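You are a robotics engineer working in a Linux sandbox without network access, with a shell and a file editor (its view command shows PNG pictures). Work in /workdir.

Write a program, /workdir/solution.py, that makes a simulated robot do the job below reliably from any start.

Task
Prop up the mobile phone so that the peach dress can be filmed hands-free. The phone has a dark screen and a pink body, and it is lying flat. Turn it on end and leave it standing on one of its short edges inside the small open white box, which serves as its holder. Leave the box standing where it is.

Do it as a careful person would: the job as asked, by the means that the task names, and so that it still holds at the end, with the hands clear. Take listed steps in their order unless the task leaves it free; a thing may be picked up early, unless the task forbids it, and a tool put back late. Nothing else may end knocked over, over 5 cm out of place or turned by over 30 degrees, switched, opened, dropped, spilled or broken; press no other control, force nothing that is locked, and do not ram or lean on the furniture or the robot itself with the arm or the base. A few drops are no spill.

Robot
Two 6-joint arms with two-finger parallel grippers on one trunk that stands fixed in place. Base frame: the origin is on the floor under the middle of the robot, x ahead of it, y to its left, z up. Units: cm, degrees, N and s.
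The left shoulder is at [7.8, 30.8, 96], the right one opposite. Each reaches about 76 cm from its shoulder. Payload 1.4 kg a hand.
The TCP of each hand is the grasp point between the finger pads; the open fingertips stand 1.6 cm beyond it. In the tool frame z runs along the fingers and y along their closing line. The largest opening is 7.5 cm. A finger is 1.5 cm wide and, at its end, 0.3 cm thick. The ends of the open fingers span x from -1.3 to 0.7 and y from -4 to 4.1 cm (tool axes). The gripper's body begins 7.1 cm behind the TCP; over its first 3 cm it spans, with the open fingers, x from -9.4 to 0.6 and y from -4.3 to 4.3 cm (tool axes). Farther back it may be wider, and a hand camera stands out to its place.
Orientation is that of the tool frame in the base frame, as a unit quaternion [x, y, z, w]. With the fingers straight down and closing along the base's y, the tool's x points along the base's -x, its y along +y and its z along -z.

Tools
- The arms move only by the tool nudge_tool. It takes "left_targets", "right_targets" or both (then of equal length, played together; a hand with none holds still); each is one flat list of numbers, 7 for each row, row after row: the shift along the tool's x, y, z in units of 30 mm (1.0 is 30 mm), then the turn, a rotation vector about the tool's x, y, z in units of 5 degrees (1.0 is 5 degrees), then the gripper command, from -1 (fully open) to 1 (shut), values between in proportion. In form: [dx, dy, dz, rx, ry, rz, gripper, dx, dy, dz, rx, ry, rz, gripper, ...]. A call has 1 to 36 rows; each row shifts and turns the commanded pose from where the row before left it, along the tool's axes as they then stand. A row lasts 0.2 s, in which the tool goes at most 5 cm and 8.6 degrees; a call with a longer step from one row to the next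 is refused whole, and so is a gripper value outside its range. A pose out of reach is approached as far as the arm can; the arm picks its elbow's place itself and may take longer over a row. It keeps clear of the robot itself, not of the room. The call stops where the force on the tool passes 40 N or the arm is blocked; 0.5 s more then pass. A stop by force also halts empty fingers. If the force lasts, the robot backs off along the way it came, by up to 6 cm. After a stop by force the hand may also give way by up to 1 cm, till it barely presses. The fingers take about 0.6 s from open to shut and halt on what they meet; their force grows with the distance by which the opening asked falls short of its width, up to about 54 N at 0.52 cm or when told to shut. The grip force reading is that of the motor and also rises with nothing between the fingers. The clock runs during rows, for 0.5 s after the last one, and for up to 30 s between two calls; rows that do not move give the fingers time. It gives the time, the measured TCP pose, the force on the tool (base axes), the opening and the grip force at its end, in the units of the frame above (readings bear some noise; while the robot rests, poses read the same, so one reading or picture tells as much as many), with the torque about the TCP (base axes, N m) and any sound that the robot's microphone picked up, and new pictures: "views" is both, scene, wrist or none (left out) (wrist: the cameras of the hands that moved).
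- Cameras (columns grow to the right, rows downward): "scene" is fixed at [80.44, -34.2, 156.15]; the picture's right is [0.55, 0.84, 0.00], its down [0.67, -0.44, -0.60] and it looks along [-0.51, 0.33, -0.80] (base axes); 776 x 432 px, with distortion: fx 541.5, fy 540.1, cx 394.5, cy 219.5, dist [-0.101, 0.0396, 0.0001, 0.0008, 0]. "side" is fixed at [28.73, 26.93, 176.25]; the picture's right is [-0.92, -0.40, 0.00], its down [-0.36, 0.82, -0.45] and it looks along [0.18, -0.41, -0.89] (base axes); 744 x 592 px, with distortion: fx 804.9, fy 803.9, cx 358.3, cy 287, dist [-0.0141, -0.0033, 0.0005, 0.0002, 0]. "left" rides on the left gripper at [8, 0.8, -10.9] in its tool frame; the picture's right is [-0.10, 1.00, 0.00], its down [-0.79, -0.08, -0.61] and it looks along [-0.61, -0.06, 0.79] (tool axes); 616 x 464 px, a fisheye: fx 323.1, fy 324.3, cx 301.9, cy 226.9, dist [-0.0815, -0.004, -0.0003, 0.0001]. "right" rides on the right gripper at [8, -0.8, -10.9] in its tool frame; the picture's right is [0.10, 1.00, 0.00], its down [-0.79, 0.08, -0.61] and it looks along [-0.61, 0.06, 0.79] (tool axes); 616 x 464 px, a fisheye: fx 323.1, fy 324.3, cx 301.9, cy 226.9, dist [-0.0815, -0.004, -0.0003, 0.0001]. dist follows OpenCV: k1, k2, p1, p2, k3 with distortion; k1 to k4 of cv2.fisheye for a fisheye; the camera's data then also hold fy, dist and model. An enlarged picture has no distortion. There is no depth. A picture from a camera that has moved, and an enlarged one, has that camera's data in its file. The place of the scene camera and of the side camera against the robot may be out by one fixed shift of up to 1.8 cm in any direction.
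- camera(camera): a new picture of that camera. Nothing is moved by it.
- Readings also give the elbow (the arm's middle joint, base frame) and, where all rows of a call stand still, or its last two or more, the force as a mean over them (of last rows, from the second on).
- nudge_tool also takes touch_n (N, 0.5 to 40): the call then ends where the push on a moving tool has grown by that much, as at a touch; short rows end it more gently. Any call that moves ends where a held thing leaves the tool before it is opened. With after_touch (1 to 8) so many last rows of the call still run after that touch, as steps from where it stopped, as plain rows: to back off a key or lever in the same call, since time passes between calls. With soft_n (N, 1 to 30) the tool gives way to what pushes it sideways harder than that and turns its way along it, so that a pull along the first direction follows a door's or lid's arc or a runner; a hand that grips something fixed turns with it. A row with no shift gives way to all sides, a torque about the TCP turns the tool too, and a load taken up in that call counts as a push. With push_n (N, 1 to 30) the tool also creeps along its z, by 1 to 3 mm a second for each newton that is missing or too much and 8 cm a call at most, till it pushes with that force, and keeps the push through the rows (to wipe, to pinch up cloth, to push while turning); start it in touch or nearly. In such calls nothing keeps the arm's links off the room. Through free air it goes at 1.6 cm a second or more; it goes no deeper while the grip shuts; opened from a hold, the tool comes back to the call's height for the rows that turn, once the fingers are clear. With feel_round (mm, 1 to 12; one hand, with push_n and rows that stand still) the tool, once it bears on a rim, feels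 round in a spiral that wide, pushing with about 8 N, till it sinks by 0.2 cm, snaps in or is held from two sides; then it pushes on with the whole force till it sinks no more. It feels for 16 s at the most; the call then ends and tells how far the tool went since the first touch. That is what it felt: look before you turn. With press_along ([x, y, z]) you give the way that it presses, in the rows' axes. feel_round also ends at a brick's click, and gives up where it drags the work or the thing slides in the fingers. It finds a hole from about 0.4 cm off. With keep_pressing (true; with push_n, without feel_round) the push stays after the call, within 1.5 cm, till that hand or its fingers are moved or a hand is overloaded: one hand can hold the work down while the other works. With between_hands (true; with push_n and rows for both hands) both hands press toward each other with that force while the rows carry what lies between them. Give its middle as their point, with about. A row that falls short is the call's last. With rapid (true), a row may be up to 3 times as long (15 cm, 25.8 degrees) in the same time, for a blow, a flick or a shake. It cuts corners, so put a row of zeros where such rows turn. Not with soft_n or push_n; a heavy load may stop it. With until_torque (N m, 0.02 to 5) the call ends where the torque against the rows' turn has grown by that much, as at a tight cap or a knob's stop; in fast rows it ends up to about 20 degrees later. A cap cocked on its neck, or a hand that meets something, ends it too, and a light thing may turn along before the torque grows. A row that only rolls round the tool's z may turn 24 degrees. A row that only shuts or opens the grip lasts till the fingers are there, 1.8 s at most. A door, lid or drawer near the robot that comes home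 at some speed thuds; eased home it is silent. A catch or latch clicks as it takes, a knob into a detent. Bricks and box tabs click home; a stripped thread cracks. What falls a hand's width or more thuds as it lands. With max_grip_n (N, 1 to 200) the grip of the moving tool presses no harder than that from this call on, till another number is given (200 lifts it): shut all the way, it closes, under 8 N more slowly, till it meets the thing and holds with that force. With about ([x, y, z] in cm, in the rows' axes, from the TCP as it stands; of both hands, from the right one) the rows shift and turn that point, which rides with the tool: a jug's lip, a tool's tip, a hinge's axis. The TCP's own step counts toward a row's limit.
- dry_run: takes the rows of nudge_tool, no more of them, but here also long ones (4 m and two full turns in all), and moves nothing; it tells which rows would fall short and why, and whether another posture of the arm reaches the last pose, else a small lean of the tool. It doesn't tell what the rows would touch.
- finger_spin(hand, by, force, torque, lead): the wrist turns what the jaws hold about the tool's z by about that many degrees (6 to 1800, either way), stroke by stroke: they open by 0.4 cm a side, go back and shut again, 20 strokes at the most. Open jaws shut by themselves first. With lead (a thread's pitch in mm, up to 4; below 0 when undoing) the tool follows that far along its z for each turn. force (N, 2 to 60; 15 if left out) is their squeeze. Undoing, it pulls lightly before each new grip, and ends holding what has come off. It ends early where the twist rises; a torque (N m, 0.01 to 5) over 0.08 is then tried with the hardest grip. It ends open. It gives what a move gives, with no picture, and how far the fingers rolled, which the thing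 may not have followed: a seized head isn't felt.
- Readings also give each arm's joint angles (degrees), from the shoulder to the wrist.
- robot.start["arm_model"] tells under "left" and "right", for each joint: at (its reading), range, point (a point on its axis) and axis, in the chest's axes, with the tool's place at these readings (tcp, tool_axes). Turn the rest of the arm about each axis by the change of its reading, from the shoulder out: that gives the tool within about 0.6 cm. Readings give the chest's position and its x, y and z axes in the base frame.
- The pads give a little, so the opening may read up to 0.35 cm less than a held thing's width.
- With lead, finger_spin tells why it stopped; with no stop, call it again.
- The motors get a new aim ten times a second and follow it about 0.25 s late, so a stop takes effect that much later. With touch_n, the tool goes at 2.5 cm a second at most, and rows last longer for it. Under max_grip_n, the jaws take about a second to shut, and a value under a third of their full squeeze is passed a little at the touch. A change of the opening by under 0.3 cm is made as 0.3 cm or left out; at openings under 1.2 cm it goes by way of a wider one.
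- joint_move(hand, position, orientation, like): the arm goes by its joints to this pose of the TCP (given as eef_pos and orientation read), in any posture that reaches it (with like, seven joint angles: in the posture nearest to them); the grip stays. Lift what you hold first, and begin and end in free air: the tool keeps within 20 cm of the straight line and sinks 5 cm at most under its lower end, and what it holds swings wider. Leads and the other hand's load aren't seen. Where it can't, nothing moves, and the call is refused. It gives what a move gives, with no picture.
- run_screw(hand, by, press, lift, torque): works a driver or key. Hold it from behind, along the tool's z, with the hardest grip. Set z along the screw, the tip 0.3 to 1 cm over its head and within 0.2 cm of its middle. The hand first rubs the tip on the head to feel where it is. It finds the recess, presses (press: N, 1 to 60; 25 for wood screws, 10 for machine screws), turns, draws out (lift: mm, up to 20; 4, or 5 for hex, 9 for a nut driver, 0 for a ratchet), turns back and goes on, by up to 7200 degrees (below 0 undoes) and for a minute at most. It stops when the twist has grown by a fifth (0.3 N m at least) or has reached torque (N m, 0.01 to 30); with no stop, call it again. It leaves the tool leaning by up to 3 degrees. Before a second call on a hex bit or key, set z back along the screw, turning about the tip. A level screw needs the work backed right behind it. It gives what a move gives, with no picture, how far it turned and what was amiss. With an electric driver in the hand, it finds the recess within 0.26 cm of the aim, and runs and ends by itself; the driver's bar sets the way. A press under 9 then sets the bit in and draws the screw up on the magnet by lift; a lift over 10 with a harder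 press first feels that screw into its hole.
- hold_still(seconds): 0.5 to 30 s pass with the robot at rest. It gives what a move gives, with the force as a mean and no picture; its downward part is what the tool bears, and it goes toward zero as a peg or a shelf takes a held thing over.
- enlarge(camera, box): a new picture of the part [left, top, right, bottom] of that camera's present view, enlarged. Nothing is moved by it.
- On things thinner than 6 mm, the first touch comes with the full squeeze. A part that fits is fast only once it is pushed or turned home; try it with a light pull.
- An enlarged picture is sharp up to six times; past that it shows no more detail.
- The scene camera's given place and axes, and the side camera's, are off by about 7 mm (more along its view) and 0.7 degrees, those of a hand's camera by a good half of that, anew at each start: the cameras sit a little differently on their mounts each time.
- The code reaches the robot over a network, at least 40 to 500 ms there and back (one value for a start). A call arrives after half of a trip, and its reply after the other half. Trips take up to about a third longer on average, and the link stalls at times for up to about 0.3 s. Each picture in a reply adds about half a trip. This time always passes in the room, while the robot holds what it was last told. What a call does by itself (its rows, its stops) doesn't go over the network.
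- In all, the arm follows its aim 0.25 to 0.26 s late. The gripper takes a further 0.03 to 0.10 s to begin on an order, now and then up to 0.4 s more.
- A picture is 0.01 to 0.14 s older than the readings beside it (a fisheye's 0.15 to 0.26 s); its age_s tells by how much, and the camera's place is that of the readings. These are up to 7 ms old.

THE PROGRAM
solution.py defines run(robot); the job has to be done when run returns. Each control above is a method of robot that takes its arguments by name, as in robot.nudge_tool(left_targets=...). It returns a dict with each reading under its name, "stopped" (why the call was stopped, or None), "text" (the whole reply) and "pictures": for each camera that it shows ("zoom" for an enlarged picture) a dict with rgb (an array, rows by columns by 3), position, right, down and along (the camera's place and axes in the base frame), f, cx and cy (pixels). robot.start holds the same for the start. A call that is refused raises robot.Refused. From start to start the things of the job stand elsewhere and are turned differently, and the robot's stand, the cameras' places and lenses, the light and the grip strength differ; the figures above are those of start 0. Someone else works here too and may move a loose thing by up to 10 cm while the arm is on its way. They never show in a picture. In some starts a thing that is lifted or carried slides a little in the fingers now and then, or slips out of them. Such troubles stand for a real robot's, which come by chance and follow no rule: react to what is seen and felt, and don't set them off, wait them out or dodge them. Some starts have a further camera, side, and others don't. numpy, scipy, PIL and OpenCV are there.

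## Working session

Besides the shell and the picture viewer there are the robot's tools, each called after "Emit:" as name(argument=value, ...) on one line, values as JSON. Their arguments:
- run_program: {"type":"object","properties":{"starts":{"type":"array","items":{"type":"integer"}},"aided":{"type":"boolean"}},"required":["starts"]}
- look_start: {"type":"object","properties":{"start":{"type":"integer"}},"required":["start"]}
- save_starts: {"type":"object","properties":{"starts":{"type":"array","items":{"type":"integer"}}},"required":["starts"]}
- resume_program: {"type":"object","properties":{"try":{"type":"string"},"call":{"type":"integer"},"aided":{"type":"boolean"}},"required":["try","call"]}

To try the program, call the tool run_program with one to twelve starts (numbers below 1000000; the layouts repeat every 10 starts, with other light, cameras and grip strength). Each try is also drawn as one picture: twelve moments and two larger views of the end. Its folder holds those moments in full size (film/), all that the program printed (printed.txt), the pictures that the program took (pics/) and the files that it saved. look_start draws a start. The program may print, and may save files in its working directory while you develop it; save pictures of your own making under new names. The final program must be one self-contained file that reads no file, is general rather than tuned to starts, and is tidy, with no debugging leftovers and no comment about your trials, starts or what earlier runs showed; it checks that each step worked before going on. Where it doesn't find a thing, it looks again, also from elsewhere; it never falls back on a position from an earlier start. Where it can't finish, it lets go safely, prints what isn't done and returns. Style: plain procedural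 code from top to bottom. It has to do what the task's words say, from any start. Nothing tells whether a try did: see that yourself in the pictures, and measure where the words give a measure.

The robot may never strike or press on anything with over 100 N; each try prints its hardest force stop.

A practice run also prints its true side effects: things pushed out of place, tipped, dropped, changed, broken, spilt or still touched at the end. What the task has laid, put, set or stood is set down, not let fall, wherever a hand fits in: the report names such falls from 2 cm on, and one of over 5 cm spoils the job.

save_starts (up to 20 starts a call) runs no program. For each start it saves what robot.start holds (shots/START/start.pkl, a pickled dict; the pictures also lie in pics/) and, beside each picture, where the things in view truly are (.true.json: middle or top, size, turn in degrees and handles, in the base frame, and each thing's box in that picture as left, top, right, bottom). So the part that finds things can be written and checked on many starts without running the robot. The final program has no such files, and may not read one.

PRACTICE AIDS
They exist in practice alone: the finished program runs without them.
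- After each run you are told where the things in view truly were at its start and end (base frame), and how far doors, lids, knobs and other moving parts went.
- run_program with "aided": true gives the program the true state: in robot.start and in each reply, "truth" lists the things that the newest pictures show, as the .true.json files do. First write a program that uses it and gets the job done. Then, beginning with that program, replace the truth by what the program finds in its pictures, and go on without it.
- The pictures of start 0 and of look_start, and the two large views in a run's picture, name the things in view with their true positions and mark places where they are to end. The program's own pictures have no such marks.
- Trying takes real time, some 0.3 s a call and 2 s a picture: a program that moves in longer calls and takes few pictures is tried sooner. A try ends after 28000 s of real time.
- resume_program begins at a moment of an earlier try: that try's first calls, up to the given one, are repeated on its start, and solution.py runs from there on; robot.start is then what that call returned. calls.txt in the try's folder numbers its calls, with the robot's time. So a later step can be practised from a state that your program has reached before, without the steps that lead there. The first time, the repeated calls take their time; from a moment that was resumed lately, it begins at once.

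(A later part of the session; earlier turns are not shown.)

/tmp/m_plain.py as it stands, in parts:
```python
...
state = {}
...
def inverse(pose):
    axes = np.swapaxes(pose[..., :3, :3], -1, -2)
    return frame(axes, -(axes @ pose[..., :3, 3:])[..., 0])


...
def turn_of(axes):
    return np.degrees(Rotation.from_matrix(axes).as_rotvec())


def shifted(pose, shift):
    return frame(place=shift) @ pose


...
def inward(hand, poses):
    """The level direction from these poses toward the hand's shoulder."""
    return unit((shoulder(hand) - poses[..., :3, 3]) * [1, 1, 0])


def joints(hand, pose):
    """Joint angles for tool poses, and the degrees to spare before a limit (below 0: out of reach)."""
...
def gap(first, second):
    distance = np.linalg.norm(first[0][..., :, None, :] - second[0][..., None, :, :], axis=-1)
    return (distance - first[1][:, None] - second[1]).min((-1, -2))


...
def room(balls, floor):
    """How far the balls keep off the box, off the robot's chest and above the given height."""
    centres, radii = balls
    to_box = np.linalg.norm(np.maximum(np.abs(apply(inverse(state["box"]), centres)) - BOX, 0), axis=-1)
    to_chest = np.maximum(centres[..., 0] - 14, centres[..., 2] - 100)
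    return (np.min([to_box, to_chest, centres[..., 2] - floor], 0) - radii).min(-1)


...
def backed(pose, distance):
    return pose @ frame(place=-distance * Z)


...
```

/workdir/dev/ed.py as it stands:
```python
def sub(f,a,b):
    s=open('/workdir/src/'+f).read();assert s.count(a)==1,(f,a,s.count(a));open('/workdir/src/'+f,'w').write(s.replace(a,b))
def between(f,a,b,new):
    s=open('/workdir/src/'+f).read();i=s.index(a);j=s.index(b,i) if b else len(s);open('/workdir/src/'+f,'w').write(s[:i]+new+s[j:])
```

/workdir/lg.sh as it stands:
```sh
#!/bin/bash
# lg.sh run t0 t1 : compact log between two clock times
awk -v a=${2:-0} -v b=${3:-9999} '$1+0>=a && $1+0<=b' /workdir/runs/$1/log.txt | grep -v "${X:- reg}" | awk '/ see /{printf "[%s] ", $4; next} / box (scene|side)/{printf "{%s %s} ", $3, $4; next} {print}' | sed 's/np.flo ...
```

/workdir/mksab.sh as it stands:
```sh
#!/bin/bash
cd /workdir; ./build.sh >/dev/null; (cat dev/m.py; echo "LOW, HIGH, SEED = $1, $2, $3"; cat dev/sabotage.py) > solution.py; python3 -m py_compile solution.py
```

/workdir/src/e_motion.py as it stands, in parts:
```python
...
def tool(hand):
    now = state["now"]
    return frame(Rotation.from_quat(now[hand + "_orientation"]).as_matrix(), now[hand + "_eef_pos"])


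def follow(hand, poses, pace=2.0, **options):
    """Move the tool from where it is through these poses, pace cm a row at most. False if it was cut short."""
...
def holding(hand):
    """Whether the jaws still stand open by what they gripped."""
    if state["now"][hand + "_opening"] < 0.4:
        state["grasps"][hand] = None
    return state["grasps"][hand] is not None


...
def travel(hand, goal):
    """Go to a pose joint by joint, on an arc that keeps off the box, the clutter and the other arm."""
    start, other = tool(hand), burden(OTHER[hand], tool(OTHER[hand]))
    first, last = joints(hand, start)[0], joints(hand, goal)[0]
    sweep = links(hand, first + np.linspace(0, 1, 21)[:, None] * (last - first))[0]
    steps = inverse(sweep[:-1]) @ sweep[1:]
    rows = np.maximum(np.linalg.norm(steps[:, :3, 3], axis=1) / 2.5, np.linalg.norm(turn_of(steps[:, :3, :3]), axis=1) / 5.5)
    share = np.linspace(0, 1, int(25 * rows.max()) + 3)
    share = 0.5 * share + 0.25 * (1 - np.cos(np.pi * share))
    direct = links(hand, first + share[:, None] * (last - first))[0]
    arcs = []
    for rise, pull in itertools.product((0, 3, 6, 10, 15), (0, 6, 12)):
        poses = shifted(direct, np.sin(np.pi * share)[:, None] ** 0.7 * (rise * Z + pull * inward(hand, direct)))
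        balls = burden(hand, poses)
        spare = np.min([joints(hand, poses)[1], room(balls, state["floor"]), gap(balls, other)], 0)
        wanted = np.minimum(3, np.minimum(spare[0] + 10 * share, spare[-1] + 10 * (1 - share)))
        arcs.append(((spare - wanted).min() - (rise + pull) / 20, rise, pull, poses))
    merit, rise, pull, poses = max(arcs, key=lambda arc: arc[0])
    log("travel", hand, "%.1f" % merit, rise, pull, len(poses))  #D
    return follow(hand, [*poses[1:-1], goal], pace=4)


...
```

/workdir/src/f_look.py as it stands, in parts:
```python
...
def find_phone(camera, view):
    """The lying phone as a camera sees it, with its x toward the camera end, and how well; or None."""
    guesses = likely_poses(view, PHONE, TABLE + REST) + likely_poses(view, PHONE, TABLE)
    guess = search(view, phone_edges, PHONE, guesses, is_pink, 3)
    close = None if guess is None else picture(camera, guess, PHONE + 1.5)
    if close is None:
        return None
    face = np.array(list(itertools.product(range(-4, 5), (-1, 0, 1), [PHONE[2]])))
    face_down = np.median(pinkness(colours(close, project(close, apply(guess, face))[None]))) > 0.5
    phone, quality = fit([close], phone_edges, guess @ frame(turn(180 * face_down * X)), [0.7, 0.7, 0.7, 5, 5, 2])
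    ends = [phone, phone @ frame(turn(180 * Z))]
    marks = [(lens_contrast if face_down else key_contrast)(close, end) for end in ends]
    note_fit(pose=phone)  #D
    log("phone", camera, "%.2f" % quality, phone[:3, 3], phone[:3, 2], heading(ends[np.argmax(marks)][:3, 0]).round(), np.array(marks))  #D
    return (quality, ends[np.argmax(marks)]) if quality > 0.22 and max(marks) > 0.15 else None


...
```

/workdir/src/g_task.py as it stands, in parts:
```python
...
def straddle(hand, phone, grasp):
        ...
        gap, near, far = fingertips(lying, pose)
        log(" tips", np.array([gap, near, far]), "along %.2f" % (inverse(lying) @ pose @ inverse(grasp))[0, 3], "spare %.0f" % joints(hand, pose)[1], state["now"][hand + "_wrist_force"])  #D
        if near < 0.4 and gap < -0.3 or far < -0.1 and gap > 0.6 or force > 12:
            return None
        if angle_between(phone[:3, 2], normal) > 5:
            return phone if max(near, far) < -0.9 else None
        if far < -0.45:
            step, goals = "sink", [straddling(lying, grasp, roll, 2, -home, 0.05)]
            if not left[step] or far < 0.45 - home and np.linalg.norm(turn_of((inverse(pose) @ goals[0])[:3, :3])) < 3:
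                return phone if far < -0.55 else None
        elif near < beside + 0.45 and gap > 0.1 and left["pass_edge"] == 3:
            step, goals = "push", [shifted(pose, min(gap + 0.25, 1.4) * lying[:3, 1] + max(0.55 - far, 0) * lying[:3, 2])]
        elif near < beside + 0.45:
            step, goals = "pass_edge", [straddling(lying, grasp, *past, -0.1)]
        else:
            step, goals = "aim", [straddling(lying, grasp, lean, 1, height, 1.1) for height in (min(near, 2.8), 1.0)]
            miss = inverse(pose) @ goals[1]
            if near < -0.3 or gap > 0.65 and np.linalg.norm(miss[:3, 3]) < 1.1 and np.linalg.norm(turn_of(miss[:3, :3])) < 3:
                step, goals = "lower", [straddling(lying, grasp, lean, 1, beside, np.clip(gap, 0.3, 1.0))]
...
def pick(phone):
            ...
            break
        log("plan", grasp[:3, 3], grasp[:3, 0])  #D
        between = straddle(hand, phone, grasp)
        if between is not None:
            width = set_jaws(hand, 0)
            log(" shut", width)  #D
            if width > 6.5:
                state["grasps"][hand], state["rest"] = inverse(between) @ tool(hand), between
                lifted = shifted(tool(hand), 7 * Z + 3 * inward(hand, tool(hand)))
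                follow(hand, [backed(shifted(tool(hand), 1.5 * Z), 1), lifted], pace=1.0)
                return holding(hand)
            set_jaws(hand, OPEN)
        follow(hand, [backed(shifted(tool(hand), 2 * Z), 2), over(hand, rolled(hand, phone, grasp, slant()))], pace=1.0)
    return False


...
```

Emit:
run_program(starts=[10,11,12,13,14,15,16,17,18,19], aided=true)

```text
start 10: the program ran to its end; ended at 344 s after 204 calls; force stops 0; side effects: phone on the floor; phone was dropped, not set down; picture: runs/019_start10/film.png
truly, at the start (base frame, cm): phone middle [54.0, 6.0, 84.6], turned -90.0 degrees; small gift box top [44.9, -25.6, 80.3], turned -177.0 degrees; small gift box middle [44.9, -25.6, 84.8], turned -177.0 degrees; record key middle [54.0, 0.2, 85.2], slid to -0.0 (shut 0.0, open 0.2); tape dispenser middle [52.0, -41.0, 83.6], turned -90.0 degrees; glasses case lid middle [54.0, 6.0, 83.5], turned to -0.0 degrees (shut 0.0, open 105.0); glasses case middle [54.0, 6.0, 81.0], turned -90.0 degrees
truly, at the end (base frame, cm): small gift box top [44.9, -25.6, 80.3], turned -177.0 degrees; small gift box middle [44.9, -25.6, 84.8], turned -177.0 degrees; tape dispenser middle [52.0, -41.0, 83.6], turned -90.0 degrees
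truly, parts that move: record key slides from 0 (shut) to 2 (open) mm: -0 at the start, -0 to -0 on the way, -0 at the end; glasses case lid turns from 0 (shut) to 105 (open) degrees: -0 at the start, -0 to -0 on the way, -0 at the end; second bench drawer slides from 0 (shut) to 340 (open) mm: 0 at the start, 0 to 0 on the way, 0 at the end; third bench drawer slides from 0 (shut) to 340 (open) mm: -0 at the start, -0 to -0 on the way, -0 at the end
failed at 47
failed at 95
failed at 151
failed at 225
failed at 276
failed at 332
Not done: the phone does not stand in the box; the box or the phone is not in sight.

start 11: the program ran to its end; ended at 195 s after 120 calls; force stops 0; side effects: none; picture: runs/019_start11/film.png
truly, at the start (base frame, cm): phone middle [49.0, 1.0, 84.6], turned -90.0 degrees; small gift box top [40.9, -21.1, 80.3], turned 166.0 degrees; small gift box middle [40.9, -21.1, 84.8], turned 166.0 degrees; record key middle [49.0, -4.8, 85.2], slid to -0.0 (shut 0.0, open 0.2); glasses case lid middle [49.0, 1.0, 83.5], turned to -0.0 degrees (shut 0.0, open 105.0); tape dispenser middle [47.0, -46.0, 83.6], turned -90.0 degrees; glasses case middle [49.0, 1.0, 81.0], turned -90.0 degrees; polish dauber middle [67.0, -23.0, 83.7], turned -90.0 degrees; third bench drawer middle [55.8, -16.3, 67.3], slid to -0.0 (shut 0.0, open 34.0); polish lid middle [68.0, -14.0, 81.5], turned -90.0 degrees; polish tin middle [68.0, -14.0, 80.8], turned -90.0 degrees; second bench drawer middle [55.8, 34.2, 67.3], slid to 0.0 (shut 0.0, open 34.0)
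truly, at the end (base frame, cm): phone middle [39.0, -20.5, 87.8], turned -14.0 degrees; small gift box top [40.9, -21.1, 80.3], turned 166.0 degrees; small gift box middle [40.9, -21.1, 84.8], turned 166.0 degrees; record key middle [39.2, -20.6, 82.0], slid to -0.0 (shut 0.0, open 0.2); tape dispenser middle [47.0, -46.0, 83.6], turned -90.0 degrees; second bench drawer middle [55.8, 34.2, 67.3], slid to 0.0 (shut 0.0, open 34.0)
truly, parts that move: record key slides from 0 (shut) to 2 (open) mm: -0 at the start, -0 to -0 on the way, -0 at the end; glasses case lid turns from 0 (shut) to 105 (open) degrees: -0 at the start, -0 to -0 on the way, -0 at the end; third bench drawer slides from 0 (shut) to 340 (open) mm: -0 at the start, -0 to -0 on the way, -0 at the end; second bench drawer slides from 0 (shut) to 340 (open) mm: 0 at the start, 0 to 0 on the way, 0 at the end
failed at 51
The phone stands in the box.

start 12: the program ran to its end; ended at 351 s after 236 calls; force stops 0; side effects: none; picture: runs/019_start12/film.png
truly, at the start (base frame, cm): phone middle [54.0, 6.0, 84.6], turned -90.0 degrees; small gift box top [44.9, -18.2, 80.3], turned -76.0 degrees; small gift box middle [44.9, -18.2, 84.8], turned -76.0 degrees; tape dispenser middle [52.0, -41.0, 83.6], turned -90.0 degrees; record key middle [54.0, 0.2, 85.2], slid to -0.0 (shut 0.0, open 0.2); glasses case lid middle [54.0, 6.0, 83.5], turned to -0.0 degrees (shut 0.0, open 105.0); glasses case middle [54.0, 6.0, 81.0], turned -90.0 degrees; polish dauber middle [72.0, -18.0, 83.7], turned -90.0 degrees; third bench drawer middle [60.8, -11.3, 67.3], slid to -0.0 (shut 0.0, open 34.0)
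truly, at the end (base frame, cm): phone middle [15.1, -6.8, 8.2], turned 81.0 degrees; small gift box top [44.9, -18.2, 80.3], turned -76.0 degrees; small gift box middle [44.9, -18.2, 84.8], turned -76.0 degrees; tape dispenser middle [52.0, -41.0, 83.6], turned -90.0 degrees; glasses case lid middle [53.3, 6.2, 83.5], turned to -0.0 degrees (shut 0.0, open 105.0)
truly, parts that move: record key slides from 0 (shut) to 2 (open) mm: -0 at the start, -0 to -0 on the way, -0 at the end; glasses case lid turns from 0 (shut) to 105 (open) degrees: -0 at the start, -0 to -0 on the way, -0 at the end; third bench drawer slides from 0 (shut) to 340 (open) mm: -0 at the start, -0 to -0 on the way, -0 at the end; second bench drawer slides from 0 (shut) to 340 (open) mm: 0 at the start, 0 to 0 on the way, 0 at the end
failed at 38
failed at 82
failed at 132
failed at 180
failed at 228
failed at 283
failed at 338
Not done: the phone does not stand in the box; the box or the phone is not in sight.

start 13: the program ran to its end; ended at 195 s after 126 calls; force stops 0; side effects: none; picture: runs/019_start13/film.png
truly, at the start (base frame, cm): phone middle [54.0, 11.0, 84.6], turned -90.0 degrees; small gift box top [52.6, -9.2, 80.3], turned -81.0 degrees; glasses case lid middle [54.0, 11.0, 83.5], turned to -0.0 degrees (shut 0.0, open 105.0); record key middle [54.0, 5.2, 85.2], slid to -0.0 (shut 0.0, open 0.2); glasses case middle [54.0, 11.0, 81.0], turned -90.0 degrees; small gift box middle [52.6, -9.2, 84.8], turned -81.0 degrees; tape dispenser middle [52.0, -36.0, 83.6], turned -90.0 degrees
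truly, at the end (base frame, cm): phone middle [53.2, -10.0, 87.8], turned -83.0 degrees; tape dispenser middle [52.0, -36.0, 83.6], turned -90.0 degrees; small gift box middle [52.6, -9.2, 84.8], turned -81.0 degrees; glasses case lid middle [58.6, 11.6, 83.5], turned to -0.0 degrees (shut 0.0, open 105.0); glasses case middle [58.6, 11.6, 81.0], turned -80.0 degrees
truly, parts that move: glasses case lid turns from 0 (shut) to 105 (open) degrees: -0 at the start, -0 to -0 on the way, -0 at the end; record key slides from 0 (shut) to 2 (open) mm: -0 at the start, -0 to -0 on the way, -0 at the end; third bench drawer slides from 0 (shut) to 340 (open) mm: -0 at the start, -0 to -0 on the way, -0 at the end; second bench drawer slides from 0 (shut) to 340 (open) mm: 0 at the start, 0 to 0 on the way, 0 at the end
failed at 53
The phone stands in the box.

start 14: the program ran to its end; ended at 241 s after 157 calls; force stops 0; side effects: none; picture: runs/019_start14/film.png
truly, at the start (base frame, cm): phone middle [59.0, 11.0, 84.6], turned -90.0 degrees; small gift box top [52.8, -6.4, 80.3], turned 109.0 degrees; small gift box middle [52.8, -6.4, 84.8], turned 109.0 degrees; glasses case lid middle [59.0, 11.0, 83.5], turned to -0.0 degrees (shut 0.0, open 105.0); record key middle [59.0, 5.2, 85.2], slid to -0.0 (shut 0.0, open 0.2); glasses case middle [59.0, 11.0, 81.0], turned -90.0 degrees; tape dispenser middle [57.0, -36.0, 83.6], turned -90.0 degrees
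truly, at the end (base frame, cm): phone middle [53.1, -5.3, 87.8], turned 115.0 degrees; tape dispenser middle [57.0, -36.0, 83.6], turned -90.0 degrees; small gift box middle [52.8, -6.4, 84.8], turned 109.0 degrees
truly, parts that move: glasses case lid turns from 0 (shut) to 105 (open) degrees: -0 at the start, -0 to -0 on the way, -0 at the end; record key slides from 0 (shut) to 2 (open) mm: -0 at the start, -0 to -0 on the way, -0 at the end; third bench drawer slides from 0 (shut) to 340 (open) mm: -0 at the start, -0 to -0 on the way, -0 at the end; second bench drawer slides from 0 (shut) to 340 (open) mm: 0 at the start, 0 to 0 on the way, 0 at the end
failed at 42
failed at 90
The phone stands in the box.

start 15: the program ran to its end; ended at 212 s after 127 calls; force stops 0; side effects: spectacle case was pushed out of place; picture: runs/019_start15/film.png
truly, at the start (base frame, cm): phone middle [54.0, 11.0, 84.6], turned -90.0 degrees; small gift box top [47.6, -2.8, 80.3], turned 105.0 degrees; small gift box middle [47.6, -2.8, 84.8], turned 105.0 degrees; glasses case lid middle [54.0, 11.0, 83.5], turned to -0.0 degrees (shut 0.0, open 105.0); record key middle [54.0, 5.2, 85.2], slid to -0.0 (shut 0.0, open 0.2); glasses case middle [54.0, 11.0, 81.0], turned -90.0 degrees; tape dispenser middle [52.0, -36.0, 83.6], turned -90.0 degrees
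truly, at the end (base frame, cm): phone middle [47.9, -1.6, 87.8], turned -80.0 degrees; small gift box top [47.8, -3.6, 80.3], turned 99.0 degrees; tape dispenser middle [52.0, -36.0, 83.6], turned -90.0 degrees; small gift box middle [47.8, -3.6, 84.8], turned 99.0 degrees; record key middle [48.1, -2.8, 82.1], slid to -0.0 (shut 0.0, open 0.2)
truly, parts that move: glasses case lid turns from 0 (shut) to 105 (open) degrees: -0 at the start, -0 to -0 on the way, -0 at the end; record key slides from 0 (shut) to 2 (open) mm: -0 at the start, -0 to -0 on the way, -0 at the end; second bench drawer slides from 0 (shut) to 340 (open) mm: 0 at the start, 0 to 0 on the way, 0 at the end; third bench drawer slides from 0 (shut) to 340 (open) mm: -0 at the start, -0 to -0 on the way, -0 at the end
failed at 58
The phone stands in the box.

start 16: the program ran to its end; ended at 179 s after 122 calls; force stops 0; side effects: none; picture: runs/019_start16/film.png
truly, at the start (base frame, cm): phone middle [54.0, 1.0, 84.6], turned -90.0 degrees; small gift box top [49.1, -30.4, 80.3], turned 26.0 degrees; small gift box middle [49.1, -30.4, 84.8], turned 26.0 degrees; record key middle [54.0, -4.8, 85.2], slid to -0.0 (shut 0.0, open 0.2); tape dispenser middle [52.0, -46.0, 83.6], turned -90.0 degrees; glasses case lid middle [54.0, 1.0, 83.5], turned to -0.0 degrees (shut 0.0, open 105.0); glasses case middle [54.0, 1.0, 81.0], turned -90.0 degrees; polish dauber middle [72.0, -23.0, 83.7], turned -90.0 degrees; second bench drawer middle [60.8, 34.2, 67.3], slid to 0.0 (shut 0.0, open 34.0)
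truly, at the end (base frame, cm): phone middle [47.5, -31.6, 87.8], turned 26.0 degrees; small gift box top [49.1, -30.4, 80.3], turned 26.0 degrees; small gift box middle [49.1, -30.4, 84.8], turned 26.0 degrees; tape dispenser middle [52.0, -46.0, 83.6], turned -90.0 degrees
truly, parts that move: record key slides from 0 (shut) to 2 (open) mm: -0 at the start, -0 to -0 on the way, -0 at the end; glasses case lid turns from 0 (shut) to 105 (open) degrees: -0 at the start, -0 to -0 on the way, -0 at the end; second bench drawer slides from 0 (shut) to 340 (open) mm: 0 at the start, 0 to 0 on the way, 0 at the end; third bench drawer slides from 0 (shut) to 340 (open) mm: -0 at the start, -0 to -0 on the way, -0 at the end
failed at 47
The phone stands in the box.

start 17: the program ran to its end; ended at 160 s after 116 calls; force stops 0; side effects: none; picture: runs/019_start17/film.png
truly, at the start (base frame, cm): phone middle [49.0, 6.0, 84.6], turned -90.0 degrees; small gift box top [48.8, -18.8, 80.3], turned 75.0 degrees; small gift box middle [48.8, -18.8, 84.8], turned 75.0 degrees; record key middle [49.0, 0.2, 85.2], slid to -0.0 (shut 0.0, open 0.2); glasses case lid middle [49.0, 6.0, 83.5], turned to -0.0 degrees (shut 0.0, open 105.0); glasses case middle [49.0, 6.0, 81.0], turned -90.0 degrees; tape dispenser middle [47.0, -41.0, 83.6], turned -90.0 degrees; polish dauber middle [67.0, -18.0, 83.7], turned -90.0 degrees; third bench drawer middle [55.8, -11.3, 67.3], slid to -0.0 (shut 0.0, open 34.0); polish lid middle [68.0, -9.0, 81.5], turned -90.0 degrees; polish tin middle [68.0, -9.0, 80.8], turned -90.0 degrees; second bench drawer middle [55.8, 39.2, 67.3], slid to 0.0 (shut 0.0, open 34.0)
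truly, at the end (base frame, cm): phone middle [49.0, -19.6, 87.8], turned 131.0 degrees; small gift box top [48.8, -18.8, 80.3], turned 75.0 degrees; tape dispenser middle [47.0, -41.0, 83.6], turned -90.0 degrees; small gift box middle [48.8, -18.8, 84.8], turned 75.0 degrees; glasses case lid middle [52.2, 6.3, 83.5], turned to -0.0 degrees (shut 0.0, open 105.0); second bench drawer middle [55.8, 39.2, 67.3], slid to 0.0 (shut 0.0, open 34.0); glasses case middle [52.2, 6.3, 81.0], turned -102.0 degrees
truly, parts that move: record key slides from 0 (shut) to 2 (open) mm: -0 at the start, -0 to -0 on the way, -0 at the end; glasses case lid turns from 0 (shut) to 105 (open) degrees: -0 at the start, -0 to -0 on the way, -0 at the end; third bench drawer slides from 0 (shut) to 340 (open) mm: -0 at the start, -0 to -0 on the way, -0 at the end; second bench drawer slides from 0 (shut) to 340 (open) mm: 0 at the start, 0 to 0 on the way, 0 at the end
failed at 46
The phone stands in the box.

start 18: the program ran to its end; ended at 234 s after 133 calls; force stops 0; side effects: none; picture: runs/019_start18/film.png
truly, at the start (base frame, cm): phone middle [54.0, 6.0, 84.6], turned -90.0 degrees; small gift box top [46.2, -22.1, 80.3], turned -3.0 degrees; small gift box middle [46.2, -22.1, 84.8], turned -3.0 degrees; glasses case lid middle [54.0, 6.0, 83.5], turned to -0.0 degrees (shut 0.0, open 105.0); record key middle [54.0, 0.2, 85.2], slid to -0.0 (shut 0.0, open 0.2); tape dispenser middle [52.0, -41.0, 83.6], turned -90.0 degrees; glasses case middle [54.0, 6.0, 81.0], turned -90.0 degrees
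truly, at the end (base frame, cm): phone middle [45.3, -21.9, 87.8], turned -13.0 degrees; small gift box top [46.2, -22.1, 80.3], turned -4.0 degrees; small gift box middle [46.2, -22.1, 84.8], turned -4.0 degrees; tape dispenser middle [52.0, -41.0, 83.6], turned -90.0 degrees
truly, parts that move: glasses case lid turns from 0 (shut) to 105 (open) degrees: -0 at the start, -0 to -0 on the way, -0 at the end; record key slides from 0 (shut) to 2 (open) mm: -0 at the start, -0 to -0 on the way, -0 at the end; third bench drawer slides from 0 (shut) to 340 (open) mm: -0 at the start, -0 to -0 on the way, -0 at the end; second bench drawer slides from 0 (shut) to 340 (open) mm: 0 at the start, 0 to 0 on the way, 0 at the end
failed at 61
The phone stands in the box.

start 19: the program ran to its end; ended at 185 s after 118 calls; force stops 0; side effects: none; picture: runs/019_start19/film.png
truly, at the start (base frame, cm): phone middle [49.0, 1.0, 84.6], turned -90.0 degrees; small gift box top [48.0, -16.5, 80.3], turned 113.0 degrees; small gift box middle [48.0, -16.5, 84.8], turned 113.0 degrees; glasses case lid middle [49.0, 1.0, 83.5], turned to -0.0 degrees (shut 0.0, open 105.0); record key middle [49.0, -4.8, 85.2], slid to -0.0 (shut 0.0, open 0.2); glasses case middle [49.0, 1.0, 81.0], turned -90.0 degrees; tape dispenser middle [47.0, -46.0, 83.6], turned -90.0 degrees; polish dauber middle [67.0, -23.0, 83.7], turned -90.0 degrees; polish lid middle [68.0, -14.0, 81.5], turned -90.0 degrees; polish tin middle [68.0, -14.0, 80.8], turned -90.0 degrees; third bench drawer middle [55.8, -16.3, 67.3], slid to -0.0 (shut 0.0, open 34.0)
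truly, at the end (base frame, cm): phone middle [49.0, -17.3, 87.8], turned -73.0 degrees; small gift box top [48.0, -16.5, 80.3], turned 113.0 degrees; tape dispenser middle [47.0, -46.0, 83.6], turned -90.0 degrees; small gift box middle [48.0, -16.5, 84.8], turned 113.0 degrees; record key middle [48.8, -16.7, 82.0], slid to -0.0 (shut 0.0, open 0.2); second bench drawer middle [55.8, 34.2, 67.3], slid to 0.0 (shut 0.0, open 34.0)
truly, parts that move: glasses case lid turns from 0 (shut) to 105 (open) degrees: -0 at the start, -0 to -0 on the way, -0 at the end; record key slides from 0 (shut) to 2 (open) mm: -0 at the start, -0 to -0 on the way, -0 at the end; third bench drawer slides from 0 (shut) to 340 (open) mm: -0 at the start, -0 to -0 on the way, -0 at the end; second bench drawer slides from 0 (shut) to 340 (open) mm: 0 at the start, 0 to 0 on the way, 0 at the end
failed at 49
The phone stands in the box.
```

```bash
cd /workdir && for s in 10 11 12 13 14 15 16 17 18 19; do echo "== $s"; awk '/meeting/&&!m{m=1;print} /SABOT/{f=1;print;next} f&&/TRUE (phone|glass|small)|plan|shut|FAILED|stopped left stop| phone (scene|side)/{print; n++} n>=9{exit}' runs/019_start$s/log.txt | sed 's/  */ /g' | cut -c1-105; done
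```

```text
== 10
 36.8 meeting 0.1 [51.95 15.34 93.35] 40.0 1.0
 45.4 SABOTAGE left_targets 25
 46.6 FAILED the phone could not be passed to the other hand
 51.5 TRUE phone [-1.6, 32.7, 0.5] -21.0 0
 51.5 phone side 0.14 [ 43.89 -25.35 85.05] [ 0.01 -0.02 1. ] 92.0 [0.03 0.01]
 94.8 FAILED the box or the phone is not in sight
106.4 phone scene 0.13 [32.68 35.76 85.65] [ 0.06 -0. 1. ] -84.0 [0.04 0.05]
106.4 phone side 0.14 [ 43.89 -25.31 85.1 ] [ 0.01 -0.02 1. ] 92.0 [0.03 0.01]
151.4 FAILED the box or the phone is not in sight
163.0 phone side 0.14 [ 43.89 -25.36 85.02] [ 0.01 -0.01 1. ] 92.0 [0.03 0.01]
207.0 plan 1.5 left [-1. 0. 0.] [-1. 0. 0.]
== 11
 49.7 SABOTAGE left_targets 10
 50.9 FAILED the phone could not be picked up
 58.1 TRUE phone [41.4, 3.0, 80.5] -103.0 0
 58.1 phone scene 0.50 [40.17 2.29 79.5 ] [ 0. -0. 1.] 76.0 [1.33 0.05]
 58.1 phone side 0.38 [41.5 2.49 80.51] [-0. -0.01 1. ] 77.0 [0.45 0.02]
 58.1 plan 1.6 left [-3. 0. 0.] [1. 0. 0.]
 73.5 TRUE glasses case [51.1, 0.9, 81.0] -96.0 0
 73.5 plan [-3. 0. 0.] [1. 0. 0.]
 92.1 shut 7.26
 95.1 TRUE phone [39.6, 5.0, 85.9] -103.0 1
== 12
125.0 meeting 1.0 [49.56 7.54 97.26] -60.0 1.0
131.1 SABOTAGE left_targets 36
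132.2 FAILED the phone could not be passed to the other hand
138.1 TRUE phone [43.3, 7.6, 80.5] -92.0 0
138.1 phone scene 0.51 [42.54 7.13 80.65] [0.01 0. 1. ] 88.0 [0.7 0.01]
138.1 phone side 0.52 [42.18 8.21 79.45] [0. 0. 1.] 88.0 [0.56 0.02]
138.1 plan 1.3 left [-3. 0. 0.] [1. 0. 0.]
151.4 TRUE glasses case [53.3, 6.2, 81.0] -84.0 0
151.4 plan [-3. 0. 0.] [1. 0. 0.]
169.7 shut 7.25
172.6 TRUE phone [41.6, 9.1, 86.1] -91.0 1
== 13
 42.6 meeting 0.9 [46.39 20.15 96.76] -50.0 1.0
 51.4 SABOTAGE left_targets 20
 52.7 FAILED the phone could not be passed to the other hand
 58.2 TRUE phone [42.1, 12.8, 80.5] -49.0 0
 58.2 phone scene 0.48 [42.77 14.47 81.48] [0.02 0. 1. ] 131.0 [0.59 0.05]
 58.2 phone side 0.51 [41.71 13.29 78.73] [-0.01 -0. 1. ] 132.0 [0.82 0.01]
 58.2 plan 1.3 left [-3. 0. 0.] [1. 0. 0.]
 72.2 TRUE glasses case [58.6, 11.6, 81.0] -80.0 0
 72.2 plan [-3. 0. 0.] [1. 0. 0.]
 98.1 shut 7.24
101.0 TRUE phone [40.1, 14.2, 86.1] -48.0 0
== 14
 41.1 SABOTAGE left_targets 9
 42.3 FAILED the phone could not be picked up
 48.4 TRUE phone [57.4, 12.6, 84.6] -87.0 0
 48.4 phone scene 0.54 [56.94 12.41 84.15] [ 0. -0.02 1. ] 93.0 [0.49 0.03]
 48.4 phone side 0.56 [57.36 11.06 84.96] [-0.01 -0. 1. ] 93.0 [0.75 0.03]
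 48.4 plan -0.7 left [-1. 0. 0.] [ 0.87 0. -0.5 ]
 62.9 plan [-1. 0. 0.] [ 0.87 0. -0.5 ]
 76.8 TRUE phone [57.8, 12.7, 84.6] -86.0 0
 81.9 TRUE phone [58.2, 12.7, 84.8] -86.0 4
 81.9 TRUE glasses case [59.4, 11.0, 81.1] -89.0 2
== 15
 45.1 meeting 0.6 [46.25 6.28 96.85] -60.0 1.0
 56.6 SABOTAGE left_targets 31
 58.0 FAILED the phone could not be passed to the other hand
 63.3 TRUE phone [48.9, 8.7, 80.5] -45.0 0
 63.3 TRUE small gift box [47.7, -3.5, 84.8] 99.0 0
 63.3 phone scene 0.42 [49.55 9.92 80.68] [0. 0.01 1. ] 135.0 [0.75 0.07]
 63.3 phone side 0.46 [48.04 9.28 79.87] [-0. 0. 1.] 135.0 [0.69 0.02]
 63.3 plan -1.8 left [-1. 0. 0.] [ 0.79 0. -0.62]
 78.5 TRUE glasses case [60.4, 12.0, 81.0] -46.0 0
 78.5 plan [-1. 0. 0.] [ 0.79 0. -0.62]
 93.5 TRUE phone [49.3, 9.1, 80.5] -42.0 0
== 16
 38.0 meeting 1.4 [49.74 4.9 93.33] 40.0 1.0
 46.0 SABOTAGE left_targets 20
 47.2 FAILED the phone could not be passed to the other hand
 53.5 TRUE phone [45.5, 3.8, 80.5] -87.0 0
 53.5 phone scene 0.45 [45.55 4.4 79.56] [-0.01 -0.01 1. ] 93.0 [0.42 0.03]
 53.5 phone side 0.40 [44.55 2.98 80.01] [0.01 0.01 1. ] 93.0 [0.99 0.01]
 53.5 plan 1.6 left [-3. 0. 0.] [ 0.98 0. -0.17]
 67.2 TRUE glasses case [54.9, 0.8, 81.0] -88.0 0
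 67.2 plan [-1. 0. 0.] [ 0.98 0. -0.17]
 80.8 TRUE phone [46.0, 3.8, 80.5] -86.0 0
 84.6 shut 7.26
== 17
 33.5 meeting 1.2 [44. 5.27 96.25] -50.0 1.0
 44.5 SABOTAGE left_targets 39
 45.6 FAILED the phone could not be passed to the other hand
 50.7 TRUE phone [36.9, 4.4, 80.5] 58.0 0
 50.7 TRUE glasses case [52.2, 6.3, 81.0] -102.0 0
 50.7 phone scene 0.48 [36.99 4.03 79.14] [ 0. -0.01 1. ] -122.0 [0.06 0.49]
 50.7 phone side 0.55 [37.85 3.79 79.92] [-0. -0. 1.] -122.0 [0.02 0.71]
 50.7 plan 1.9 left [-3. 0. 0.] [-1. 0. 0.]
 65.4 plan [-3. 0. 0.] [-1. 0. 0.]
 80.8 shut 7.26
 83.7 TRUE phone [35.3, 5.8, 86.0] 57.0 4
== 18
 48.7 meeting 1.2 [47.73 7.42 96.59] -50.0 1.0
 59.3 SABOTAGE left_targets 24
 60.7 FAILED the phone could not be passed to the other hand
 66.6 TRUE phone [41.7, 7.4, 80.5] -78.0 0
 66.6 phone scene 0.49 [42.47 6.03 78.98] [-0.01 0.01 1. ] 102.0 [0.63 0.1 ]
 66.6 phone side 0.51 [40.97 6.08 79.64] [ 0.01 -0.01 1. ] 102.0 [0.48 0.02]
 66.6 plan 1.3 left [-3. 0. 0.] [1. 0. 0.]
 83.9 TRUE glasses case [56.3, 6.0, 81.0] -80.0 0
 83.9 plan [-3. 0. 0.] [1. 0. 0.]
 89.2 TRUE phone [46.5, 9.3, 80.5] -78.0 0
 94.0 plan [-1. 0. 0.] [1. 0. 0.]
== 19
 38.9 meeting 1.2 [44.47 9.29 93.66] 60.0 -1.0
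 47.7 SABOTAGE left_targets 21
 49.0 FAILED the phone could not be passed to the other hand
 54.8 TRUE phone [38.5, 3.9, 80.5] -105.0 0
 54.8 phone scene 0.51 [39.16 4.71 80.98] [ 0.01 -0.02 1. ] 74.0 [1.02 0.08]
 54.8 phone side 0.45 [39.81 3.9 79.89] [-0. -0. 1.] 75.0 [0.78 0.02]
 54.8 plan 1.2 left [-3. 0. 0.] [1. 0. 0.]
 70.6 plan [-3. 0. 0.] [1. 0. 0.]
 86.6 shut 7.25
 89.6 TRUE phone [36.8, 5.8, 86.3] -104.0 1
105.1 TRUE phone [44.2, 18.3, 96.9] 68.0 43
```

```bash
cd /workdir && grep "TRUE phone\|stopped\|shut\|FAILED\|SABOT" runs/019_start12/log.txt | sed 's/  */ /g' | cut -c1-100 | head -24; X=' reg\|still' W=130 ./lg.sh 019_start14 60 92;  X=' reg\|still' W=130 ./lg.sh 019_start18 80 135
```

```text
 0.0 TRUE phone [54.0, 6.0, 84.6] -90.0 0
 33.6 shut 7.27
 36.6 stopped left stopped in row 9 (left hand): the held thing left the tool; the commanded pose is
 37.8 FAILED the phone could not be picked up
 44.2 TRUE phone [53.5, 6.9, 84.6] -90.0 0
 77.6 shut 7.32
 80.6 stopped left stopped in row 9 (left hand): the held thing left the tool; the commanded pose is
 81.7 FAILED the phone could not be picked up
 88.2 TRUE phone [52.7, 7.6, 84.6] -85.0 0
115.8 TRUE phone [53.1, 7.7, 84.6] -84.0 0
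122.1 shut 7.31
125.0 TRUE phone [50.4, 9.2, 89.7] -84.0 3
131.1 SABOTAGE left_targets 36
131.1 stopped left dropped on purpose
132.2 FAILED the phone could not be passed to the other hand
138.1 TRUE phone [43.3, 7.6, 80.5] -92.0 0
169.7 shut 7.25
172.6 TRUE phone [41.6, 9.1, 86.1] -91.0 1
178.6 stopped left stopped in row 12 (left hand): the held thing left the tool; the commanded pose i
179.8 FAILED the phone could not be passed to the other hand
185.4 TRUE phone [15.1, -6.8, 8.2] 81.0 90
227.8 FAILED the box or the phone is not in sight
283.0 FAILED the box or the phone is not in sight
338.2 FAILED the box or the phone is not in sight
 62.9 mount left 0.79 [-0.02 -0. 0.04] [-0.02 -0.04 -0.04]
[0.48] 62.9 plan [-1. 0. 0.] [ 0.87 0. -0.5 ]
 62.9 roll ((2.2), 12)
 62.9 tips [3.95 5.97 8.88] along -8.93 spare 41 [-4.3, 0.5, -0.5]
[0.53] 67.2 tips [1.42 1.31 3.73] along 0.42 spare 31 [0.3, 0.3, 1.9]
[0.46] 70.0 tips [ 1.65 -1.74 0.56] along 0.05 spare 32 [0.3, -0.2, 1.0]
[0.48] 72.4 tips [ 0.68 -2.13 0.18] along 0.37 spare 26 [-6.2, 0.9, -0.4]
[0.46] 74.6 tips [-0.02 -2.11 0.15] along 0.30 spare 21 [-7.3, 0.6, -0.3]
 76.8 TRUE phone [57.8, 12.7, 84.6] -86.0 0
[0.42] 76.8 tips [-0.02 -2.81 -0.44] along -0.08 spare 22 [-1.7, 0.1, 1.2]
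[0.41] 78.6 tips [-0. -3.24 -0.87] along -0.07 spare 21 [-5.5, 0.6, 1.2]
 81.9 TRUE phone [58.2, 12.7, 84.8] -86.0 4
 81.9 TRUE glasses case [59.4, 11.0, 81.1] -89.0 2
[0.42] 81.9 tips [-0.07 -3.12 -0.89] along -0.05 spare 9 [-1.6, -0.7, 3.2]
 86.7 TRUE phone [59.9, 12.7, 84.6] -84.0 0
 86.7 TRUE glasses case [60.1, 10.9, 81.0] -88.0 0
[0.09] 88.2 stopped left , approached as far as the arm can: row 2 (row 2: the arm can't take that pose from this posture; short b
[0.18] 89.5 FAILED the phone could not be picked up
 89.5 travel left 0.0 0 0 27
 83.9 TRUE glasses case [56.3, 6.0, 81.0] -80.0 0
 83.9 mount left 0.63 [-0. -0. 0.] [-0.01 -0. -0.05]
[0.50] 83.9 plan [-3. 0. 0.] [1. 0. 0.]
 83.9 roll ((3.0), 0)
 83.9 tips [ 3.58 9.11 10.24] along -8.23 spare 28 [-3.2, 3.4, -1.0]
 89.2 TRUE phone [46.5, 9.3, 80.5] -78.0 0
[0.19] [0.44] 94.0 plan [-1. 0. 0.] [1. 0. 0.]
 94.0 roll ((3.0), 0)
 94.0 tips [8.31 8.45 9.81] along -4.65 spare 32 [2.4, -2.7, 0.9]
[0.49] 98.7 tips [0.65 2.47 4.04] along 0.77 spare 35 [-0.5, -0.7, 1.7]
[0.49] 101.3 tips [1.13 0.96 2.36] along 0.02 spare 38 [-0.1, -0.8, 1.8]
[0.42] 104.1 tips [ 1.05 -0.74 0.63] along -0.07 spare 39 [-0.3, 0.3, 1.8]
[0.47] 106.9 tips [ 0.44 -0.84 0.41] along -0.10 spare 36 [-6.1, 3.8, 1.5]
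[0.48] 109.3 tips [ 0.01 -0.83 0.43] along -0.06 spare 34 [-5.8, 2.5, -0.3]
112.6 TRUE phone [47.0, 9.5, 80.5] -77.0 0
[0.47] 112.6 tips [-0.01 -0.88 -0.41] along -0.05 spare 23 [-6.2, 2.6, 0.6]
[0.47] 114.8 tips [-0.01 -0.9 -0.53] along -0.03 spare 21 [-5.5, 1.9, 0.5]
[0.48] 117.2 tips [-0.01 -0.89 -0.93] along -0.04 spare 19 [-6.2, 3.1, 1.2]
119.4 shut 7.26
122.5 TRUE phone [45.1, 10.8, 85.6] -77.0 0
{scene 0.75} {side 0.79} [0.49] 122.5 meeting 1.3 [47.72 14.38 96.39] -50.0 1.0
122.5 travel left -0.3 6 0 39
```

```bash
cd /workdir && grep -h " phone \(left\|right\|scene\|side\)" runs/019_start10/log.txt runs/019_start12/log.txt | awk '$4>0.15' | cut -c1-120; X=' reg\|still' W=130 ./lg.sh 019_start10 200 226; grep -h " phone \(scene\|side\)" runs/017_*/log.txt runs/019_start1[1345679]/log.txt | awk '{printf "%s ",$4}'
```

```text
  0.0 phone side 0.55 [53.7   5.76 83.77] [-0.   -0.02  1.  ] 90.0 [0.6  0.01]
 68.5 phone right 0.22 [34.1  23.36 81.37] [-0.03  0.1   0.99] 85.0 [0.11 0.05]
 74.6 phone left 0.18 [54.5   5.29 84.79] [ 0.02 -0.    1.  ] -92.0 [0.01 0.02]
 94.8 phone right 0.18 [54.35  8.56 83.98] [-0.02 -0.02  1.  ] 88.0 [0.01 0.01]
124.8 phone right 0.21 [34.3  24.66 81.02] [-0.04  0.09  0.99] 85.0 [0.08 0.05]
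131.1 phone left 0.18 [54.6   5.29 84.74] [ 0.02 -0.    1.  ] 88.0 [0.02 0.01]
151.4 phone right 0.20 [34.71 40.63 80.86] [-0.04  0.03  1.  ] 85.0 [0.33 0.06]
180.4 phone right 0.23 [34.33 23.43 81.21] [-0.03  0.1   0.99] 85.0 [0.11 0.04]
186.6 phone left 0.18 [54.45  5.26 84.88] [ 0.03 -0.    1.  ] 88.0 [0.03 0.01]
207.0 phone right 0.22 [34.84 39.7  81.24] [-0.03  0.06  1.  ] 85.0 [0.3  0.07]
249.0 phone right 0.21 [34.59 24.97 81.05] [-0.04  0.09  1.  ] 85.0 [0.17 0.07]
255.4 phone left 0.18 [54.49  5.31 84.83] [ 0.02 -0.    1.  ] 88.0 [0.03 0.02]
268.0 phone left 0.41 [79.05 33.41 85.98] [-0.    0.03 -1.  ] -92.0 [-0.14  0.12]
275.9 phone right 0.17 [54.19  8.57 84.09] [-0.02 -0.01  1.  ] 88.0 [0.02 0.01]
305.3 phone right 0.23 [34.21 24.32 81.14] [-0.03  0.09  1.  ] 85.0 [0.07 0.04]
311.4 phone left 0.18 [54.58  5.35 84.78] [0.02 0.   1.  ] 88.0 [0.02 0.02]
324.1 phone left 0.36 [79.86 34.77 85.6 ] [-0.02  0.01 -1.  ] -95.0 [-0.03  0.03]
332.0 phone right 0.17 [53.57  7.45 84.63] [ 0.03 -0.04  1.  ] 90.0 [0.02 0.01]
  0.0 phone scene 0.54 [53.22  5.57 84.58] [ 0.02 -0.    1.  ] 90.0 [1.07 0.01]
  0.0 phone side 0.55 [52.87  6.63 83.53] [-0.01 -0.01  1.  ] 90.0 [0.82 0.04]
 44.2 phone scene 0.54 [52.77  6.46 84.63] [0.02 0.   1.  ] 91.0 [1.05 0.01]
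 44.2 phone side 0.58 [52.4   7.52 83.51] [-0.01 -0.    1.  ] 91.0 [0.8  0.03]
 88.2 phone scene 0.54 [51.95  7.19 84.63] [0.02 0.   1.  ] 95.0 [0.84 0.01]
 88.2 phone side 0.56 [51.6   8.25 83.5 ] [-0.01 -0.    1.  ] 95.0 [0.84 0.02]
138.1 phone scene 0.51 [42.54  7.13 80.65] [0.01 0.   1.  ] 88.0 [0.7  0.01]
138.1 phone side 0.52 [42.18  8.21 79.45] [0. 0. 1.] 88.0 [0.56 0.02]
195.7 phone left 0.23 [68.89 33.18 85.18] [-0.07  0.03 -1.  ] -160.0 [0.01 0.02]
220.0 phone left 0.22 [76.07 39.48 84.84] [-0.1  -0.04 -0.99] -89.0 [-0.03  0.09]
250.8 phone left 0.22 [68.67 32.66 85.12] [-0.08  0.03 -1.  ] -161.0 [-0.01  0.01]
257.9 phone right 0.18 [59.2  14.08 80.57] [ 0.04 -0.04  1.  ] 102.0 [0.02 0.02]
269.8 phone right 0.16 [51.76  3.3  84.62] [ 0.01 -0.05  1.  ] 103.0 [0.29 0.02]
275.2 phone left 0.20 [75.81 39.54 84.98] [-0.11 -0.05 -0.99] -92.0 [-0.12  0.06]
283.0 phone right 0.21 [59.54 12.2  80.49] [ 0.04 -0.02  1.  ] -82.0 [0.02 0.03]
306.4 phone left 0.23 [68.96 32.72 85.19] [-0.07  0.03 -1.  ] -161.0 [0.   0.03]
313.6 phone right 0.18 [52.52  5.82 84.59] [-0.   -0.01  1.  ] 98.0 [0.07 0.02]
330.6 phone left 0.22 [75.68 39.44 84.91] [-0.11 -0.03 -0.99] -89.0 [-0.12  0.06]
338.2 phone right 0.21 [59.73 12.2  80.51] [ 0.08 -0.02  1.  ] -82.0 [0.02 0.02]
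207.0 phone right 0.22 [34.84 39.7 81.24] [-0.03 0.06 1. ] 85.0 [0.3 0.07]
207.0 plan 1.5 left [-1. 0. 0.] [-1. 0. 0.]
207.0 travel right 2.6 0 0 26
218.7 travel left -0.1 3 0 26
224.8 mount left 0.79 [ 0.01 -0. -0. ] [ 0.03 -0.02 -0.05]
[0.13] 224.8 FAILED the phone could not be picked up
224.8 travel left -0.1 0 0 22
0.51 0.53 0.46 0.55 0.46 0.56 0.52 0.48 0.53 0.38 0.56 0.51 0.39 0.47 0.55 0.57 0.55 0.54 0.54 0.55 0.54 0.56 0.48 0.56 0.52 0.55 0.50 0.53 0.51 0.53 0.50 0.38 0.59 0.50 0.48 0.51 0.47 0.52 0.54 0.56 0.52 0.52 0.52 0.52 0.42 0.46 0.51 0.48 0.45 0.40 0.55 0.57 0.48 0.55 0.55 0.52 0.51 0.45 
```

```bash
cd /workdir && cd dev && python3 - <<'E'
from ed import *
sub('g_task.py','''                lifted = shifted(tool(hand), 7 * Z + 3 * inward(hand, tool(hand)))
                follow(hand, [backed(shifted(tool(hand), 1.5 * Z), 1), lifted], pace=1.0)
''','''                lifts = shifted(tool(hand), 6.5 * Z + np.arange(5)[:, None] * inward(hand, tool(hand)))
                follow(hand, [lifts[np.argmax(np.minimum(joints(hand, lifts)[1], 12))]], pace=0.7)
''')
sub('g_task.py','''            if not left[step] or far < 0.45 - home and np.linalg.norm(turn_of((inverse(pose) @ goals[0])[:3, :3])) < 3:
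                return phone if far < -0.55 else None
''','''            square = np.linalg.norm(turn_of((inverse(pose) @ goals[0])[:3, :3])) < 3
            if (far < 0.45 - home and square, far < -0.75, far < -0.55)[2 - left[step]]:
                return phone
''')
sub('f_look.py','if quality > 0.22 and max(marks) > 0.15 else None','if quality > 0.26 and max(marks) > 0.2 else None')
sub('e_motion.py','''        spare = np.min([joints(hand, poses)[1], room(balls, state["floor"]), gap(balls, other)], 0)
''','''        spare = np.min([joints(hand, poses)[1] / 2, room(balls, state["floor"]), gap(balls, other)], 0)
''')
sub('e_motion.py','''- (rise + pull) / 20, rise, pull, poses))''','''- rise / 20 - pull / (5 if holding(hand) else 20), rise, pull, poses))''')
E
cd .. && sed -n '/^def straddle/,/^def pick/p' src/g_task.py; ./mksab.sh 55 110 1
```

```text
def straddle(hand, phone, grasp):
    """Bring the barely wider jaws round the phone. Gives the phone as last seen, or None if that failed.

    The near finger goes down beside it and closes up to its edge, which leads the far finger past the other."""
    half_turn, normal = outward(hand, phone), phone[:3, 2]
    lean, roll = slant(), best_roll(hand, phone, grasp)[1]
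    log("roll", best_roll(hand, phone, grasp))  #D
    beside, past, home = (-1.5, (lean, 2, -0.9), 1.9 - 0.04 * roll) if state["raised"] else (-0.75, (3, 2, -0.7), 1.0)
    grasp, left = half_turn @ grasp, dict(aim=5, lower=4, push=5, pass_edge=3, sink=2)
    while phone is not None:
        lying, pose, force = phone @ half_turn, tool(hand), state["now"][hand + "_wrist_force"][2]
        gap, near, far = fingertips(lying, pose)
        log(" tips", np.array([gap, near, far]), "along %.2f" % (inverse(lying) @ pose @ inverse(grasp))[0, 3], "spare %.0f" % joints(hand, pose)[1], state["now"][hand + "_wrist_force"])  #D
        if near < 0.4 and gap < -0.3 or far < -0.1 and gap > 0.6 or force > 12:
            return None
        if angle_between(phone[:3, 2], normal) > 5:
            return phone if max(near, far) < -0.9 else None
        if far < -0.45:
            step, goals = "sink", [straddling(lying, grasp, roll, 2, -home, 0.05)]
            square = np.linalg.norm(turn_of((inverse(pose) @ goals[0])[:3, :3])) < 3
            if (far < 0.45 - home and square, far < -0.75, far < -0.55)[2 - left[step]]:
                return phone
        elif near < beside + 0.45 and gap > 0.1 and left["pass_edge"] == 3:
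            step, goals = "push", [shifted(pose, min(gap + 0.25, 1.4) * lying[:3, 1] + max(0.55 - far, 0) * lying[:3, 2])]
        elif near < beside + 0.45:
            step, goals = "pass_edge", [straddling(lying, grasp, *past, -0.1)]
        else:
            step, goals = "aim", [straddling(lying, grasp, lean, 1, height, 1.1) for height in (min(near, 2.8), 1.0)]
            miss = inverse(pose) @ goals[1]
            if near < -0.3 or gap > 0.65 and np.linalg.norm(miss[:3, 3]) < 1.1 and np.linalg.norm(turn_of(miss[:3, :3])) < 3:
                step, goals = "lower", [straddling(lying, grasp, lean, 1, beside, np.clip(gap, 0.3, 1.0))]
            elif near < 1:
                goals = [shifted(pose, (1.5 - near) * lying[:3, 2]), goals[1]]
        left[step] -= 1
        if left[step] < 0 or not follow(hand, goals, pace=0.5 if near < 2 else 1.2):
            return None
        phone = see_phone(hand, phone, 0.7, 3)
    return None


def pick(phone):
```

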